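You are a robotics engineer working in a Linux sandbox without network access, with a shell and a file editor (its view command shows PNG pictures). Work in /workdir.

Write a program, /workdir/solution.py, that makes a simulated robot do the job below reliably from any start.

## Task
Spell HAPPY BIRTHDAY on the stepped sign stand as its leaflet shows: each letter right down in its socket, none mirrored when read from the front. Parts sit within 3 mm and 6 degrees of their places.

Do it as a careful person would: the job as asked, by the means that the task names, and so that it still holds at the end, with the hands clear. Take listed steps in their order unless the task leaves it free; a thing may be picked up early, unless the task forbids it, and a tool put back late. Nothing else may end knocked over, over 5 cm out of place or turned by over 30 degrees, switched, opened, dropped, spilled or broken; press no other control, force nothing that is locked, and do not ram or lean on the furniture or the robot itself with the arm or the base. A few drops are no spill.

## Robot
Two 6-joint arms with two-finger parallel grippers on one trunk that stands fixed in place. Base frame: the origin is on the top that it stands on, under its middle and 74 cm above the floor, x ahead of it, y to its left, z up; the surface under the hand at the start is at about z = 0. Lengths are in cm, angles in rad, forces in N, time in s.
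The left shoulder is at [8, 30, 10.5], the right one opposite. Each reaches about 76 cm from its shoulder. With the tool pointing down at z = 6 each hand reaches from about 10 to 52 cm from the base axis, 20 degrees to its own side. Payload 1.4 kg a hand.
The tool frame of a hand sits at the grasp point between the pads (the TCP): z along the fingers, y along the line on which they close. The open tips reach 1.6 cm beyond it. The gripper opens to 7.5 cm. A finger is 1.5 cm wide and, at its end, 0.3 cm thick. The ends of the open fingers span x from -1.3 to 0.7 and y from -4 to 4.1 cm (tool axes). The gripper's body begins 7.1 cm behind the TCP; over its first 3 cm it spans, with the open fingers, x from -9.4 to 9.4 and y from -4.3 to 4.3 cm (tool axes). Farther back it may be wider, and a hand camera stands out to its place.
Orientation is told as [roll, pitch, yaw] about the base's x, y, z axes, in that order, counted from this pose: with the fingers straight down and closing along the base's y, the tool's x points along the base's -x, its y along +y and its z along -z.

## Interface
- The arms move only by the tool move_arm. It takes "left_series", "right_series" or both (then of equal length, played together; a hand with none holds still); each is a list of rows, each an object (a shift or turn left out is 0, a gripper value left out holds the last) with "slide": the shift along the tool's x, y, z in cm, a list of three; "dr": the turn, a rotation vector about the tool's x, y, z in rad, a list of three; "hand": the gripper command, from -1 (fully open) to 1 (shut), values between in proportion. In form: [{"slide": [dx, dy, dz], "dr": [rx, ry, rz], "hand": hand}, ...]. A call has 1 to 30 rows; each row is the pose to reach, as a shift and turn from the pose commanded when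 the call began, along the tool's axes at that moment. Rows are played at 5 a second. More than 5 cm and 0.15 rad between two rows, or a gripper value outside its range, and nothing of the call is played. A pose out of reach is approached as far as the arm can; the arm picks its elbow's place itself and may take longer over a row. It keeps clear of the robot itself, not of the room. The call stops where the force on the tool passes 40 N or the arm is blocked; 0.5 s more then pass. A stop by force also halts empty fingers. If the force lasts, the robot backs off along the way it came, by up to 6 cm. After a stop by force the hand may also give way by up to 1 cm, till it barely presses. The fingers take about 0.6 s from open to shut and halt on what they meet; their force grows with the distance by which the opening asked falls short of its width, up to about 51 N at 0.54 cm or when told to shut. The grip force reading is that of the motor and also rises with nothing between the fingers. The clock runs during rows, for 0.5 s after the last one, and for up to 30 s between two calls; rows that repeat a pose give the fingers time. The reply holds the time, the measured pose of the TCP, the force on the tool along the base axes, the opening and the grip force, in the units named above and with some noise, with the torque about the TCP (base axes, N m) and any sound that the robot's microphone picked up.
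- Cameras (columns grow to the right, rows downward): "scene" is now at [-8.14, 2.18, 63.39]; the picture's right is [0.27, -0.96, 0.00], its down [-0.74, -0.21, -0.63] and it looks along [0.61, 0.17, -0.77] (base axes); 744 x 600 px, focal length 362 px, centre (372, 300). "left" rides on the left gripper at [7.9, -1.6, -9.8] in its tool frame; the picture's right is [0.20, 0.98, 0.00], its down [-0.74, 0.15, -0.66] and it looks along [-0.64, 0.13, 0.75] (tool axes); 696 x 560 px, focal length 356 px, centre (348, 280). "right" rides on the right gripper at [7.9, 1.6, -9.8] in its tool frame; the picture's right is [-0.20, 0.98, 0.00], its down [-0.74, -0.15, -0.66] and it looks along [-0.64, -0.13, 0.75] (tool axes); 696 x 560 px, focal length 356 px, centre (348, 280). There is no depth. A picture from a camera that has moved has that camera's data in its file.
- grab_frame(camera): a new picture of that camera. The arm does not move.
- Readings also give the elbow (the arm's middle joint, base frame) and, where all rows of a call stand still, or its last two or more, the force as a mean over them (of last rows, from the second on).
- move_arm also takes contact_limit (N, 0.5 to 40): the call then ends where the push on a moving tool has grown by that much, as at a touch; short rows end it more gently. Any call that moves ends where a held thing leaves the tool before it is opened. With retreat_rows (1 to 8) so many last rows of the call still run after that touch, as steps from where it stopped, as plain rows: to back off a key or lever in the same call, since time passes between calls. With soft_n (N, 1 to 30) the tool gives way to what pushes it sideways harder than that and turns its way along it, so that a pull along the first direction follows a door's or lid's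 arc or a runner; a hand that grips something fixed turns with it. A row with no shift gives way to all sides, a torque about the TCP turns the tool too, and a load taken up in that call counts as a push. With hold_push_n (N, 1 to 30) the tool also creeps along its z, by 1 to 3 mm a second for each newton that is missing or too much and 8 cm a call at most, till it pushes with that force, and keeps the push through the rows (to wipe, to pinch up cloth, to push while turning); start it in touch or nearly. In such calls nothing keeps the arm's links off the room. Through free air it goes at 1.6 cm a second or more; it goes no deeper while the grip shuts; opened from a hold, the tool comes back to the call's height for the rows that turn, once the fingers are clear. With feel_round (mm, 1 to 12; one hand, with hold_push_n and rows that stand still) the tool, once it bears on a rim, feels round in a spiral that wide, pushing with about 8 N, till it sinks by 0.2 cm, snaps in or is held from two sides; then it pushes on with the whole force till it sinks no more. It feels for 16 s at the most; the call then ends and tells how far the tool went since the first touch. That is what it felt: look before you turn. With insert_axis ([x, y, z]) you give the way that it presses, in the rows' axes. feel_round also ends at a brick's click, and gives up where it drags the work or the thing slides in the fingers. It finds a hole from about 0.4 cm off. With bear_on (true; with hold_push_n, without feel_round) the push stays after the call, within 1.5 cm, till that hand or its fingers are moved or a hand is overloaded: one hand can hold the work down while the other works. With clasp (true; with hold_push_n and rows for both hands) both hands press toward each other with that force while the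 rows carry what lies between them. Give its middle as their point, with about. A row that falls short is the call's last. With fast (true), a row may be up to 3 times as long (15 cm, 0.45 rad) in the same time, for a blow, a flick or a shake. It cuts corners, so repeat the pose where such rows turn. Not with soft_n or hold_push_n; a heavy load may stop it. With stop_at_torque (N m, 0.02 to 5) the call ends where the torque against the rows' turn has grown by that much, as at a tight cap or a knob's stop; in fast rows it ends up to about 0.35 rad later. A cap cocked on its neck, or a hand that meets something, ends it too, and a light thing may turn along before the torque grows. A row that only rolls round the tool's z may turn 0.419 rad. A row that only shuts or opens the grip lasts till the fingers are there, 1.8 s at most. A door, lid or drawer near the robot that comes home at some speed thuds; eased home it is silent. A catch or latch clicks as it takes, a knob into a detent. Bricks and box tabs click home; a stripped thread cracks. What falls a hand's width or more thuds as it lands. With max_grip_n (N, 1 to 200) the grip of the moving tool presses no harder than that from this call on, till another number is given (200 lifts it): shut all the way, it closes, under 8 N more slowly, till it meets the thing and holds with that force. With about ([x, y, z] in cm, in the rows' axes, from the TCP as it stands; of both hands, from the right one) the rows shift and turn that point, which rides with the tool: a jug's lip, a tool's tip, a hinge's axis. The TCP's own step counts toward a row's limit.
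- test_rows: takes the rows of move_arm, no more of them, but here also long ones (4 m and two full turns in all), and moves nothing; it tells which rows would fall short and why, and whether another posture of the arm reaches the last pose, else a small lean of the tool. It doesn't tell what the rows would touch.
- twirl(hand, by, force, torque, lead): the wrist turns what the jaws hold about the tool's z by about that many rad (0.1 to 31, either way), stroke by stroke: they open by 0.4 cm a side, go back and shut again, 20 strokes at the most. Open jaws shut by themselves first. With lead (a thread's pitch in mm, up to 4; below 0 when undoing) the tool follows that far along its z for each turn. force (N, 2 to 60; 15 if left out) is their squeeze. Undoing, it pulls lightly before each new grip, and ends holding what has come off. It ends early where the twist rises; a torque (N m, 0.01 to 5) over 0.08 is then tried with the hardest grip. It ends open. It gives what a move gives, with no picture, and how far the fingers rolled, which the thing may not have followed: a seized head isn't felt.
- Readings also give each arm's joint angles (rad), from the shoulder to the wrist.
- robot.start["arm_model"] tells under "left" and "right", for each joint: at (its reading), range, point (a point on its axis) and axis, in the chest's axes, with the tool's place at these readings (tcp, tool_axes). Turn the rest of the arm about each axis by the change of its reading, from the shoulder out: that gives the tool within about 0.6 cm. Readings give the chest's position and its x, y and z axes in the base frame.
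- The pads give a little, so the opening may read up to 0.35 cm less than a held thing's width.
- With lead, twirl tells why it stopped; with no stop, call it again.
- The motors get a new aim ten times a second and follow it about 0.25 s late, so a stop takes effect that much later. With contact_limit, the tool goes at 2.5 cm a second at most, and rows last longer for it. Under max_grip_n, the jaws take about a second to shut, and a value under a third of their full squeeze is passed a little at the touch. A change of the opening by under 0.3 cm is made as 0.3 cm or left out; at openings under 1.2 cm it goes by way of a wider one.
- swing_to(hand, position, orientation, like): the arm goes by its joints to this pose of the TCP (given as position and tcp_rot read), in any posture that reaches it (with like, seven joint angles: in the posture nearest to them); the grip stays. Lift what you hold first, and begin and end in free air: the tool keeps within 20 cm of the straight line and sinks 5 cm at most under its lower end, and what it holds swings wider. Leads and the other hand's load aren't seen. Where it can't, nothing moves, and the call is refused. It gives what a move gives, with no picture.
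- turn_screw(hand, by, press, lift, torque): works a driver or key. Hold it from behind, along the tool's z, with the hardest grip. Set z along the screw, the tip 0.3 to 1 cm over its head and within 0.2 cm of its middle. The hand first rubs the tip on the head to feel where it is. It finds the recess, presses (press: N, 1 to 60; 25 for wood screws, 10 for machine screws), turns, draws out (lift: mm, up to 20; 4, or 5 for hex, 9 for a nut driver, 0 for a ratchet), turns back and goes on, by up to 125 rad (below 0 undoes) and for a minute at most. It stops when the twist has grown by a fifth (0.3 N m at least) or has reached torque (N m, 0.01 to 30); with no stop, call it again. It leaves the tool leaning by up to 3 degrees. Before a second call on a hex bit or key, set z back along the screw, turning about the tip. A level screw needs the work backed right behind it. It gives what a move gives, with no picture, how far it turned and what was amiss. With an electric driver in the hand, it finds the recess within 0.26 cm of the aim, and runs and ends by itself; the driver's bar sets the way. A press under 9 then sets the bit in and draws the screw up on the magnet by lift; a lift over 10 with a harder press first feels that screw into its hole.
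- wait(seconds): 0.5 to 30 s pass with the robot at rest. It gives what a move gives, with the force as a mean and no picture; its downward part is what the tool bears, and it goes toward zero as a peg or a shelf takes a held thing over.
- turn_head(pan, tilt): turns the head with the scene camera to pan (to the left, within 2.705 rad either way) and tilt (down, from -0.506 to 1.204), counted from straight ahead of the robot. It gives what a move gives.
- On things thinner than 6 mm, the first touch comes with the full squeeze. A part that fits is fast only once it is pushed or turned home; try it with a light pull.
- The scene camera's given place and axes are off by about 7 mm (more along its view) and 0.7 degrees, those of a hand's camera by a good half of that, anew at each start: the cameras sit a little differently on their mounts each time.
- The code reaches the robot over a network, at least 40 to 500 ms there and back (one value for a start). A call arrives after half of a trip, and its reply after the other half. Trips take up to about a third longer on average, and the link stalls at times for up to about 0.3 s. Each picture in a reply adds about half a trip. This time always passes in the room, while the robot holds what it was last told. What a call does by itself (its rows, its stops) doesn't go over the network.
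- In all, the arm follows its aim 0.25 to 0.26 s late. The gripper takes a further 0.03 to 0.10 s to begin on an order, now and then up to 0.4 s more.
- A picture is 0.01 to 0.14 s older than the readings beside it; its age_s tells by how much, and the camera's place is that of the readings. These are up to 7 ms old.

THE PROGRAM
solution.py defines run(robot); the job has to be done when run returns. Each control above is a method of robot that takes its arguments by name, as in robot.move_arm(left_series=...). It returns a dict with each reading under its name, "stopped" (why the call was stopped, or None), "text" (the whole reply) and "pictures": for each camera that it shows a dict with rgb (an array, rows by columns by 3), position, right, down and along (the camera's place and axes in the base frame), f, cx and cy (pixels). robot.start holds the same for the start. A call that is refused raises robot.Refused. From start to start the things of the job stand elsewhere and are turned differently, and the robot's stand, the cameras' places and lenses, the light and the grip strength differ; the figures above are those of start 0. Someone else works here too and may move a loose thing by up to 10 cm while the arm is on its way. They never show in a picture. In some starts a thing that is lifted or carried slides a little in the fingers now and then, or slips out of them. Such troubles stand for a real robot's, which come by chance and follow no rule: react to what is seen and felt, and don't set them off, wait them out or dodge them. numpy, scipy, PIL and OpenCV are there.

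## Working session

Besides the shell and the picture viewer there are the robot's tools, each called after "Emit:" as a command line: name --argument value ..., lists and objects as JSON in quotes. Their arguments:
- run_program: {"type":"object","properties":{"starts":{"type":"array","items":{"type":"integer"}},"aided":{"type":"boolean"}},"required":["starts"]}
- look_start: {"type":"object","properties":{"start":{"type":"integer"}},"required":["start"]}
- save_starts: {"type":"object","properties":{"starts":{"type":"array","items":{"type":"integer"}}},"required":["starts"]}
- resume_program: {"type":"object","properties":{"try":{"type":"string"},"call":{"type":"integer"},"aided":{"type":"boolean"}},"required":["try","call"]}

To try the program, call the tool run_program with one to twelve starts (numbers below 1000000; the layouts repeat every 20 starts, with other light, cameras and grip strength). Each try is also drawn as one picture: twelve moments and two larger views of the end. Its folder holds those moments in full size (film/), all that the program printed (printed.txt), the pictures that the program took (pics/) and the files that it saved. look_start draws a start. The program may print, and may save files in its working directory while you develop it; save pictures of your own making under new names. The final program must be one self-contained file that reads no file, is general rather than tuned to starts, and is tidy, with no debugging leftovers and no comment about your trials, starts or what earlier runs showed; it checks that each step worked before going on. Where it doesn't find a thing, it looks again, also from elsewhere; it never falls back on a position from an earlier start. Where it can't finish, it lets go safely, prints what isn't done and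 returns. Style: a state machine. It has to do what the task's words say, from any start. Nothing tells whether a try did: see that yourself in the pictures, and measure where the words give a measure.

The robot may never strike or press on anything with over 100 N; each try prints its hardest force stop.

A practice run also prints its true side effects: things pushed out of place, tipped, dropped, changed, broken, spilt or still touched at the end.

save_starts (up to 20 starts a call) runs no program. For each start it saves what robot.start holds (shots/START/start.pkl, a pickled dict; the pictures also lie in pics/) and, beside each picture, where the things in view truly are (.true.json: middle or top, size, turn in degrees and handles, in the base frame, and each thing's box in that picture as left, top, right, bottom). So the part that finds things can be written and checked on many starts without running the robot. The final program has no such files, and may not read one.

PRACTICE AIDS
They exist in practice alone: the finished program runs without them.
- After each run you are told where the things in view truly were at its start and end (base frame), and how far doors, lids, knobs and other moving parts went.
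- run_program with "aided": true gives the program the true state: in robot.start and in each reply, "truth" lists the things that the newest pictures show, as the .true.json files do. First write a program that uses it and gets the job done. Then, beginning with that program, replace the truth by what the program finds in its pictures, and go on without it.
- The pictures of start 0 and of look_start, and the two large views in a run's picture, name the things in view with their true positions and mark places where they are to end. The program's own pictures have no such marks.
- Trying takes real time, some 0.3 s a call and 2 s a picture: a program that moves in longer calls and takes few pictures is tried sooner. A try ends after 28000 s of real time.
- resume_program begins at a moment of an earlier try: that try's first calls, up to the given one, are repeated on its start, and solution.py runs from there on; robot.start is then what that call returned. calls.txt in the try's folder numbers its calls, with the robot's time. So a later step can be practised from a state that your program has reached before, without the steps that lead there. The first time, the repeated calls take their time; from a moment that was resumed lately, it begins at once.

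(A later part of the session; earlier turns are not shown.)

Emit:
run_program --starts '[120,122,123,125,126,128,129,130]'

```text
start 120: the program ran to its end; ended at 1482 s after 798 calls; force stops 0; side effects: signh is still touched; picture: runs/018_start120/film.png
truly, at the start (base frame, cm): birthday sign stand middle [36.2, 15.6, 3.4], turned -86.0 degrees; capital h sign letter middle [25.8, 3.9, 2.5], turned -49.0 degrees; capital p sign letter middle [43.0, -8.8, 2.5], turned -146.0 degrees; capital p sign letter middle [41.5, 43.3, 2.5], turned -62.0 degrees; capital y sign letter middle [24.9, 13.1, 2.5], turned 49.0 degrees; capital b sign letter middle [21.2, -3.9, 2.5], turned -109.0 degrees; capital i sign letter middle [37.1, 37.5, 2.5], turned 133.0 degrees; capital r sign letter middle [20.3, 19.8, 2.5], turned -48.0 degrees; capital t sign letter middle [19.2, 10.5, 2.5], turned -107.0 degrees; capital h sign letter middle [33.7, -7.6, 2.5], turned -57.0 degrees; capital d sign letter middle [24.6, 30.0, 2.5], turned -78.0 degrees; capital a sign letter middle [25.1, -13.0, 2.5], turned -163.0 degrees; capital y sign letter middle [32.2, 45.2, 2.5], turned -52.0 degrees; screen panel middle [42.0, -27.0, 2.0], turned -90.0 degrees; eraser bar middle [33.0, -27.0, 2.8], turned 0.0 degrees; parts rest middle [35.0, -27.0, 1.0], turned -90.0 degrees
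truly, at the end (base frame, cm): birthday sign stand middle [36.2, 15.5, 3.4], turned -85.0 degrees; capital h sign letter middle [38.8, 23.8, 8.5], turned -85.0 degrees; capital a sign letter middle [39.2, 19.8, 8.5], turned -85.0 degrees; capital p sign letter middle [39.8, 11.8, 8.5], turned -86.0 degrees; capital p sign letter middle [39.5, 15.8, 8.5], turned -85.0 degrees; capital y sign letter middle [24.9, 13.1, 2.5], turned 49.0 degrees; capital b sign letter middle [32.6, 29.3, 3.9], turned -85.0 degrees; capital i sign letter middle [32.9, 25.3, 3.9], turned -85.0 degrees; capital r sign letter middle [33.2, 21.3, 3.9], turned -85.0 degrees; capital t sign letter middle [33.5, 17.3, 3.9], turned -86.0 degrees; capital h sign letter middle [33.7, 13.3, 5.1], turned -85.0 degrees; capital d sign letter middle [24.6, 30.0, 2.5], turned -78.0 degrees; capital a sign letter middle [25.1, -13.0, 2.5], turned -163.0 degrees; capital y sign letter middle [40.1, 7.8, 8.5], turned 95.0 degrees; birthday sign leaflet middle [59.4, 20.3, 13.3], turned -90.0 degrees; parts rest middle [35.0, -27.0, 1.0], turned -90.0 degrees
calls 798 pictures 170 cpu 66

start 122: the program ran to its end; ended at 1474 s after 835 calls; force stops 1, the hardest at 40 N; side effects: signh is still touched; picture: runs/018_start122/film.png
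truly, at the start (base frame, cm): birthday sign stand middle [42.7, 17.5, 3.4], turned -98.0 degrees; capital h sign letter middle [28.8, -4.8, 2.5], turned -80.0 degrees; capital a sign letter middle [20.1, 41.2, 2.5], turned 63.0 degrees; capital p sign letter middle [46.3, -5.4, 2.5], turned -170.0 degrees; capital p sign letter middle [47.1, 39.1, 2.5], turned -142.0 degrees; capital y sign letter middle [26.0, 19.2, 2.5], turned 32.0 degrees; capital b sign letter middle [38.8, -3.9, 2.5], turned -85.0 degrees; capital i sign letter middle [29.4, 29.2, 2.5], turned 139.0 degrees; capital r sign letter middle [29.7, 14.5, 2.5], turned -7.0 degrees; capital t sign letter middle [29.3, 3.9, 2.5], turned -102.0 degrees; capital h sign letter middle [52.6, -16.5, 2.5], turned -63.0 degrees; capital d sign letter middle [39.6, 44.1, 2.5], turned 79.0 degrees; capital a sign letter middle [39.9, -10.0, 2.5], turned 143.0 degrees; capital y sign letter middle [38.8, 50.3, 2.5], turned 30.0 degrees; eraser bar middle [38.0, -27.0, 2.8], turned 0.0 degrees; parts rest middle [40.0, -27.0, 1.0], turned -90.0 degrees
truly, at the end (base frame, cm): birthday sign stand middle [42.8, 17.5, 3.4], turned -98.0 degrees; capital h sign letter middle [47.2, 24.9, 8.5], turned 82.0 degrees; capital a sign letter middle [46.6, 20.9, 8.5], turned -98.0 degrees; capital p sign letter middle [45.5, 13.0, 8.5], turned -98.0 degrees; capital p sign letter middle [46.0, 17.0, 8.5], turned -98.0 degrees; capital y sign letter middle [26.0, 19.2, 2.5], turned 32.0 degrees; capital b sign letter middle [42.3, 31.7, 3.9], turned -98.0 degrees; capital i sign letter middle [41.7, 27.8, 3.9], turned -98.0 degrees; capital r sign letter middle [41.1, 23.8, 3.9], turned -98.0 degrees; capital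 t sign letter middle [40.6, 19.8, 3.9], turned 82.0 degrees; capital h sign letter middle [40.0, 15.5, 5.2], turned 81.0 degrees; capital d sign letter middle [39.6, 44.1, 2.5], turned 79.0 degrees; capital a sign letter middle [39.9, -10.0, 2.5], turned 143.0 degrees; capital y sign letter middle [44.9, 9.1, 8.5], turned -98.0 degrees; birthday sign leaflet middle [63.2, 10.4, 13.3], turned -91.0 degrees; parts rest middle [40.0, -27.0, 1.0], turned -90.0 degrees
calls 835 pictures 170 cpu 63

start 123: the program ran to its end; ended at 1560 s after 894 calls; force stops 0; side effects: signh is still touched; picture: runs/018_start123/film.png
truly, at the start (base frame, cm): birthday sign stand middle [38.9, 6.9, 3.4], turned -87.0 degrees; capital h sign letter middle [21.4, -14.6, 2.5], turned -94.0 degrees; capital a sign letter middle [17.1, 22.4, 2.5], turned 81.0 degrees; capital p sign letter middle [37.3, -20.6, 2.5], turned 174.0 degrees; capital p sign letter middle [41.8, 29.1, 2.5], turned -50.0 degrees; capital y sign letter middle [25.8, 20.0, 2.5], turned -14.0 degrees; capital b sign letter middle [36.8, -15.3, 2.5], turned -94.0 degrees; capital i sign letter middle [35.2, 30.8, 2.5], turned -179.0 degrees; capital r sign letter middle [27.0, 11.2, 2.5], turned -45.0 degrees; capital t sign letter middle [26.1, -1.8, 2.5], turned -149.0 degrees; capital h sign letter middle [43.9, -24.4, 2.5], turned -45.0 degrees; capital d sign letter middle [19.5, 15.7, 2.5], turned 129.0 degrees; capital a sign letter middle [31.3, -16.9, 2.5], turned -81.0 degrees; capital y sign letter middle [35.1, 39.1, 2.5], turned 89.0 degrees; screen panel middle [42.0, -37.0, 2.0], turned -90.0 degrees; eraser bar middle [33.0, -37.0, 2.8], turned 0.0 degrees
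truly, at the end (base frame, cm): birthday sign stand middle [38.9, 6.9, 3.4], turned -87.0 degrees; capital h sign letter middle [41.9, 15.0, 8.5], turned -87.0 degrees; capital a sign letter middle [42.0, 11.1, 8.5], turned 93.0 degrees; capital p sign letter middle [42.4, 3.1, 8.5], turned -87.0 degrees; capital p sign letter middle [42.2, 7.1, 8.5], turned -87.0 degrees; capital y sign letter middle [42.6, -0.9, 8.5], turned -87.0 degrees; capital b sign letter middle [35.8, 20.8, 3.9], turned -87.0 degrees; capital i sign letter middle [36.0, 16.8, 3.9], turned 93.0 degrees; capital r sign letter middle [36.2, 12.8, 3.9], turned -87.0 degrees; capital t sign letter middle [36.3, 8.8, 3.9], turned 93.0 degrees; capital h sign letter middle [36.4, 4.6, 4.9], turned 92.0 degrees; capital d sign letter middle [19.5, 15.7, 2.5], turned 129.0 degrees; capital a sign letter middle [31.3, -16.9, 2.5], turned -81.0 degrees; capital y sign letter middle [35.1, 39.1, 2.5], turned 89.0 degrees; birthday sign leaflet middle [58.1, 8.4, 13.3], turned -87.0 degrees; parts rest middle [35.0, -37.0, 1.0], turned -90.0 degrees
calls 894 pictures 189 cpu 65

start 125: the program ran to its end; ended at 1160 s after 702 calls; force stops 0; side effects: signh is still touched; picture: runs/018_start125/film.png
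truly, at the start (base frame, cm): birthday sign stand middle [35.3, 16.1, 3.4], turned -88.0 degrees; capital h sign letter middle [25.1, 6.5, 2.5], turned -81.0 degrees; capital p sign letter middle [42.9, -4.2, 2.5], turned -152.0 degrees; capital p sign letter middle [43.5, 37.3, 2.5], turned -69.0 degrees; capital y sign letter middle [24.3, 28.4, 2.5], turned 116.0 degrees; capital b sign letter middle [36.0, -4.0, 2.5], turned -4.0 degrees; capital i sign letter middle [32.9, 36.5, 2.5], turned 121.0 degrees; capital r sign letter middle [23.9, 16.9, 2.5], turned -48.0 degrees; capital t sign letter middle [19.3, 8.0, 2.5], turned -95.0 degrees; capital h sign letter middle [23.0, -2.8, 2.5], turned 179.0 degrees; capital d sign letter middle [23.1, 35.2, 2.5], turned 134.0 degrees; capital a sign letter middle [24.2, -11.5, 2.5], turned 145.0 degrees; capital y sign letter middle [36.6, 47.3, 2.5], turned -48.0 degrees; screen panel middle [42.0, -27.0, 2.0], turned -90.0 degrees; eraser bar middle [33.0, -27.0, 2.8], turned 0.0 degrees; parts rest middle [35.0, -27.0, 1.0], turned -90.0 degrees
truly, at the end (base frame, cm): birthday sign stand middle [35.3, 16.1, 3.4], turned -88.0 degrees; capital h sign letter middle [38.3, 24.3, 8.5], turned -88.0 degrees; capital p sign letter middle [38.8, 12.3, 8.5], turned -88.0 degrees; capital p sign letter middle [38.6, 16.3, 8.5], turned -88.0 degrees; capital y sign letter middle [38.9, 8.3, 8.5], turned 93.0 degrees; capital b sign letter middle [32.3, 30.1, 3.9], turned -88.0 degrees; capital i sign letter middle [32.4, 26.1, 3.9], turned 91.0 degrees; capital r sign letter middle [32.6, 22.1, 3.9], turned -88.0 degrees; capital t sign letter middle [32.8, 18.1, 3.9], turned -88.0 degrees; capital h sign letter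 middle [32.7, 14.2, 5.2], turned 92.0 degrees; capital d sign letter middle [23.1, 35.2, 2.5], turned 134.0 degrees; capital a sign letter middle [38.5, 20.3, 8.5], turned 92.0 degrees; birthday sign leaflet middle [57.8, 22.5, 13.3], turned -94.0 degrees; parts rest middle [35.0, -27.0, 1.0], turned -90.0 degrees; eraser bar middle [33.0, -27.0, 2.8], turned 0.0 degrees; drawing stylus middle [25.9, -27.0, 2.1], turned -90.0 degrees
calls 702 pictures 140 cpu 58

start 126: the program ran to its end; ended at 1700 s after 800 calls; force stops 0; side effects: signh is still touched; picture: runs/018_start126/film.png
truly, at the start (base frame, cm): birthday sign stand middle [45.3, 10.4, 3.4], turned -86.0 degrees; capital h sign letter middle [24.5, 2.1, 2.5], turned -112.0 degrees; capital a sign letter middle [31.5, 43.1, 2.5], turned 5.0 degrees; capital p sign letter middle [35.0, -3.0, 2.5], turned -3.0 degrees; capital p sign letter middle [43.6, 36.3, 2.5], turned -38.0 degrees; capital y sign letter middle [34.3, 25.8, 2.5], turned -17.0 degrees; capital b sign letter middle [38.8, -10.3, 2.5], turned -142.0 degrees; capital i sign letter middle [39.0, 33.5, 2.5], turned 98.0 degrees; capital r sign letter middle [33.4, 4.2, 2.5], turned -45.0 degrees; capital t sign letter middle [22.7, 12.1, 2.5], turned -91.0 degrees; capital h sign letter middle [53.0, -20.6, 2.5], turned -111.0 degrees; capital d sign letter middle [26.4, 30.6, 2.5], turned 50.0 degrees; capital a sign letter middle [41.6, -18.6, 2.5], turned -136.0 degrees; capital y sign letter middle [37.4, 41.4, 2.5], turned -61.0 degrees; eraser bar middle [38.0, -32.0, 2.8], turned 0.0 degrees; parts rest middle [40.0, -32.0, 1.0], turned -90.0 degrees
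truly, at the end (base frame, cm): birthday sign stand middle [45.3, 10.4, 3.4], turned -86.0 degrees; capital h sign letter middle [48.1, 18.6, 8.5], turned -87.0 degrees; capital a sign letter middle [48.3, 14.6, 8.5], turned -86.0 degrees; capital p sign letter middle [48.8, 6.6, 8.5], turned -86.0 degrees; capital p sign letter middle [48.6, 10.6, 8.5], turned -87.0 degrees; capital y sign letter middle [49.1, 2.6, 8.5], turned -86.0 degrees; capital b sign letter middle [41.9, 24.2, 3.9], turned -87.0 degrees; capital i sign letter middle [42.1, 20.2, 3.9], turned 94.0 degrees; capital r sign letter middle [42.4, 16.2, 3.9], turned -86.0 degrees; capital t sign letter middle [42.6, 12.3, 3.9], turned -86.0 degrees; capital h sign letter middle [43.0, 8.2, 5.0], turned -87.0 degrees; capital d sign letter middle [26.4, 30.6, 2.5], turned 50.0 degrees; capital y sign letter middle [37.4, 41.4, 2.5], turned -61.0 degrees; birthday sign leaflet middle [63.9, 18.5, 13.3], turned -89.0 degrees; screen panel middle [47.0, -32.0, 2.0], turned -90.0 degrees; parts rest middle [40.0, -32.0, 1.0], turned -90.0 degrees
calls 800 pictures 165 cpu 61

start 128: the program ran to its end; ended at 1395 s after 800 calls; force stops 0; side effects: signh is still touched; picture: runs/018_start128/film.png
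truly, at the start (base frame, cm): birthday sign stand middle [43.3, 20.3, 3.4], turned -95.0 degrees; capital h sign letter middle [33.1, 4.6, 2.5], turned -68.0 degrees; capital p sign letter middle [46.9, -5.1, 2.5], turned 12.0 degrees; capital p sign letter middle [49.7, 44.8, 2.5], turned -29.0 degrees; capital y sign letter middle [32.6, 29.2, 2.5], turned -25.0 degrees; capital b sign letter middle [41.0, -2.4, 2.5], turned -129.0 degrees; capital i sign letter middle [39.4, 40.5, 2.5], turned 95.0 degrees; capital r sign letter middle [28.2, 23.3, 2.5], turned 138.0 degrees; capital t sign letter middle [30.2, 13.9, 2.5], turned -130.0 degrees; capital h sign letter middle [37.4, -10.6, 2.5], turned -111.0 degrees; capital d sign letter middle [29.1, 35.9, 2.5], turned 79.0 degrees; capital a sign letter middle [24.5, -5.9, 2.5], turned -172.0 degrees; capital y sign letter middle [42.0, 52.2, 2.5], turned -29.0 degrees; eraser bar middle [38.0, -22.0, 2.8], turned 0.0 degrees; parts rest middle [40.0, -22.0, 1.0], turned -90.0 degrees; screen panel middle [47.0, -22.0, 2.0], turned -90.0 degrees
truly, at the end (base frame, cm): birthday sign stand middle [43.3, 20.3, 3.4], turned -95.0 degrees; capital h sign letter middle [47.2, 28.0, 8.5], turned 86.0 degrees; capital p sign letter middle [46.2, 16.0, 8.5], turned -95.0 degrees; capital p sign letter middle [46.6, 20.0, 8.5], turned -95.0 degrees; capital y sign letter middle [45.9, 12.1, 8.5], turned -95.0 degrees; capital b sign letter middle [41.9, 34.5, 3.9], turned -95.0 degrees; capital i sign letter middle [41.6, 30.5, 3.9], turned 85.0 degrees; capital r sign letter middle [41.2, 26.5, 3.9], turned -95.0 degrees; capital t sign letter middle [41.0, 22.5, 3.9], turned -95.0 degrees; capital h sign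 letter middle [40.4, 18.7, 5.2], turned -94.0 degrees; capital d sign letter middle [29.1, 35.9, 2.5], turned 79.0 degrees; capital a sign letter middle [46.9, 24.0, 8.5], turned 85.0 degrees; birthday sign leaflet middle [62.8, 16.1, 13.3], turned -94.0 degrees; parts rest middle [40.0, -22.0, 1.0], turned -90.0 degrees; screen panel middle [47.0, -22.0, 2.0], turned -90.0 degrees; eraser bar middle [38.0, -22.0, 2.8], turned 0.0 degrees
calls 800 pictures 158 cpu 58

start 129: the program ran to its end; ended at 1470 s after 846 calls; force stops 0; side effects: signh is still touched; picture: runs/018_start129/film.png
truly, at the start (base frame, cm): birthday sign stand middle [43.0, 24.0, 3.4], turned -96.0 degrees; capital h sign letter middle [27.4, 8.4, 2.5], turned -68.0 degrees; capital a sign letter middle [23.2, 36.5, 2.5], turned 90.0 degrees; capital p sign letter middle [49.3, -3.4, 2.5], turned -147.0 degrees; capital p sign letter middle [48.4, 46.2, 2.5], turned -71.0 degrees; capital y sign letter middle [25.5, 29.5, 2.5], turned 6.0 degrees; capital b sign letter middle [41.2, 0.8, 2.5], turned -128.0 degrees; capital i sign letter middle [38.3, 46.7, 2.5], turned 127.0 degrees; capital r sign letter middle [32.2, 24.9, 2.5], turned 57.0 degrees; capital t sign letter middle [29.3, 18.2, 2.5], turned -150.0 degrees; capital h sign letter middle [44.1, -8.0, 2.5], turned -64.0 degrees; capital d sign letter middle [30.6, 31.3, 2.5], turned 70.0 degrees; capital a sign letter middle [33.4, -5.7, 2.5], turned 166.0 degrees; capital y sign letter middle [51.2, 51.4, 2.5], turned -37.0 degrees; eraser bar middle [38.0, -22.0, 2.8], turned 0.0 degrees; parts rest middle [40.0, -22.0, 1.0], turned -90.0 degrees
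truly, at the end (base frame, cm): birthday sign stand middle [43.0, 24.0, 3.4], turned -96.0 degrees; capital h sign letter middle [47.1, 31.6, 8.5], turned 85.0 degrees; capital a sign letter middle [46.7, 27.7, 8.5], turned -95.0 degrees; capital p sign letter middle [45.9, 19.7, 8.5], turned -95.0 degrees; capital p sign letter middle [46.3, 23.7, 8.5], turned -95.0 degrees; capital y sign letter middle [25.5, 29.5, 2.5], turned 6.0 degrees; capital b sign letter middle [41.8, 38.2, 3.9], turned -95.0 degrees; capital i sign letter middle [41.5, 34.2, 3.9], turned 85.0 degrees; capital r sign letter middle [41.1, 30.2, 3.9], turned -96.0 degrees; capital t sign letter middle [40.7, 26.2, 3.9], turned -95.0 degrees; capital h sign letter middle [40.6, 22.1, 5.1], turned 84.0 degrees; capital d sign letter middle [30.6, 31.3, 2.5], turned 70.0 degrees; capital a sign letter middle [33.4, -5.7, 2.5], turned 166.0 degrees; capital y sign letter middle [45.5, 15.7, 8.5], turned -96.0 degrees; birthday sign leaflet middle [62.5, 21.4, 13.3], turned -90.0 degrees; parts rest middle [40.0, -22.0, 1.0], turned -90.0 degrees
calls 846 pictures 178 cpu 63

start 130: the program ran to its end; ended at 1574 s after 846 calls; force stops 0; side effects: signh is still touched; picture: runs/018_start130/film.png
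truly, at the start (base frame, cm): birthday sign stand middle [38.1, 9.1, 3.4], turned -86.0 degrees; capital h sign letter middle [20.5, -2.3, 2.5], turned -113.0 degrees; capital a sign letter middle [25.6, 39.1, 2.5], turned 116.0 degrees; capital p sign letter middle [45.3, -14.2, 2.5], turned -144.0 degrees; capital p sign letter middle [37.8, 31.2, 2.5], turned -41.0 degrees; capital y sign letter middle [17.5, 4.0, 2.5], turned 2.0 degrees; capital b sign letter middle [21.6, -8.4, 2.5], turned -76.0 degrees; capital i sign letter middle [28.8, 31.3, 2.5], turned -54.0 degrees; capital r sign letter middle [26.7, 5.7, 2.5], turned -13.0 degrees; capital t sign letter middle [21.1, 9.0, 2.5], turned -161.0 degrees; capital h sign letter middle [35.0, -21.8, 2.5], turned 24.0 degrees; capital d sign letter middle [28.5, 19.3, 2.5], turned 89.0 degrees; capital a sign letter middle [28.5, -21.9, 2.5], turned 151.0 degrees; capital y sign letter middle [39.7, 38.8, 2.5], turned -100.0 degrees; screen panel middle [42.0, -37.0, 2.0], turned -90.0 degrees; eraser bar middle [33.0, -37.0, 2.8], turned 0.0 degrees
truly, at the end (base frame, cm): birthday sign stand middle [38.1, 9.1, 3.4], turned -86.0 degrees; capital h sign letter middle [40.9, 17.3, 8.5], turned -86.0 degrees; capital a sign letter middle [41.2, 13.3, 8.5], turned -86.0 degrees; capital p sign letter middle [41.7, 5.3, 8.5], turned -86.0 degrees; capital p sign letter middle [41.4, 9.3, 8.5], turned -86.0 degrees; capital y sign letter middle [17.5, 4.0, 2.5], turned 2.0 degrees; capital b sign letter middle [34.7, 22.9, 3.9], turned -86.0 degrees; capital i sign letter middle [35.0, 18.9, 3.9], turned -86.0 degrees; capital r sign letter middle [35.2, 14.9, 3.9], turned -87.0 degrees; capital t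 sign letter middle [35.5, 10.9, 3.9], turned 94.0 degrees; capital h sign letter middle [35.6, 7.0, 4.9], turned 94.0 degrees; capital d sign letter middle [28.5, 19.3, 2.5], turned 89.0 degrees; capital a sign letter middle [28.5, -21.9, 2.5], turned 151.0 degrees; capital y sign letter middle [42.0, 1.4, 8.5], turned 94.0 degrees; birthday sign leaflet middle [56.9, 12.6, 13.3], turned -88.0 degrees; parts rest middle [35.0, -37.0, 1.0], turned -90.0 degrees
calls 846 pictures 166 cpu 64
```

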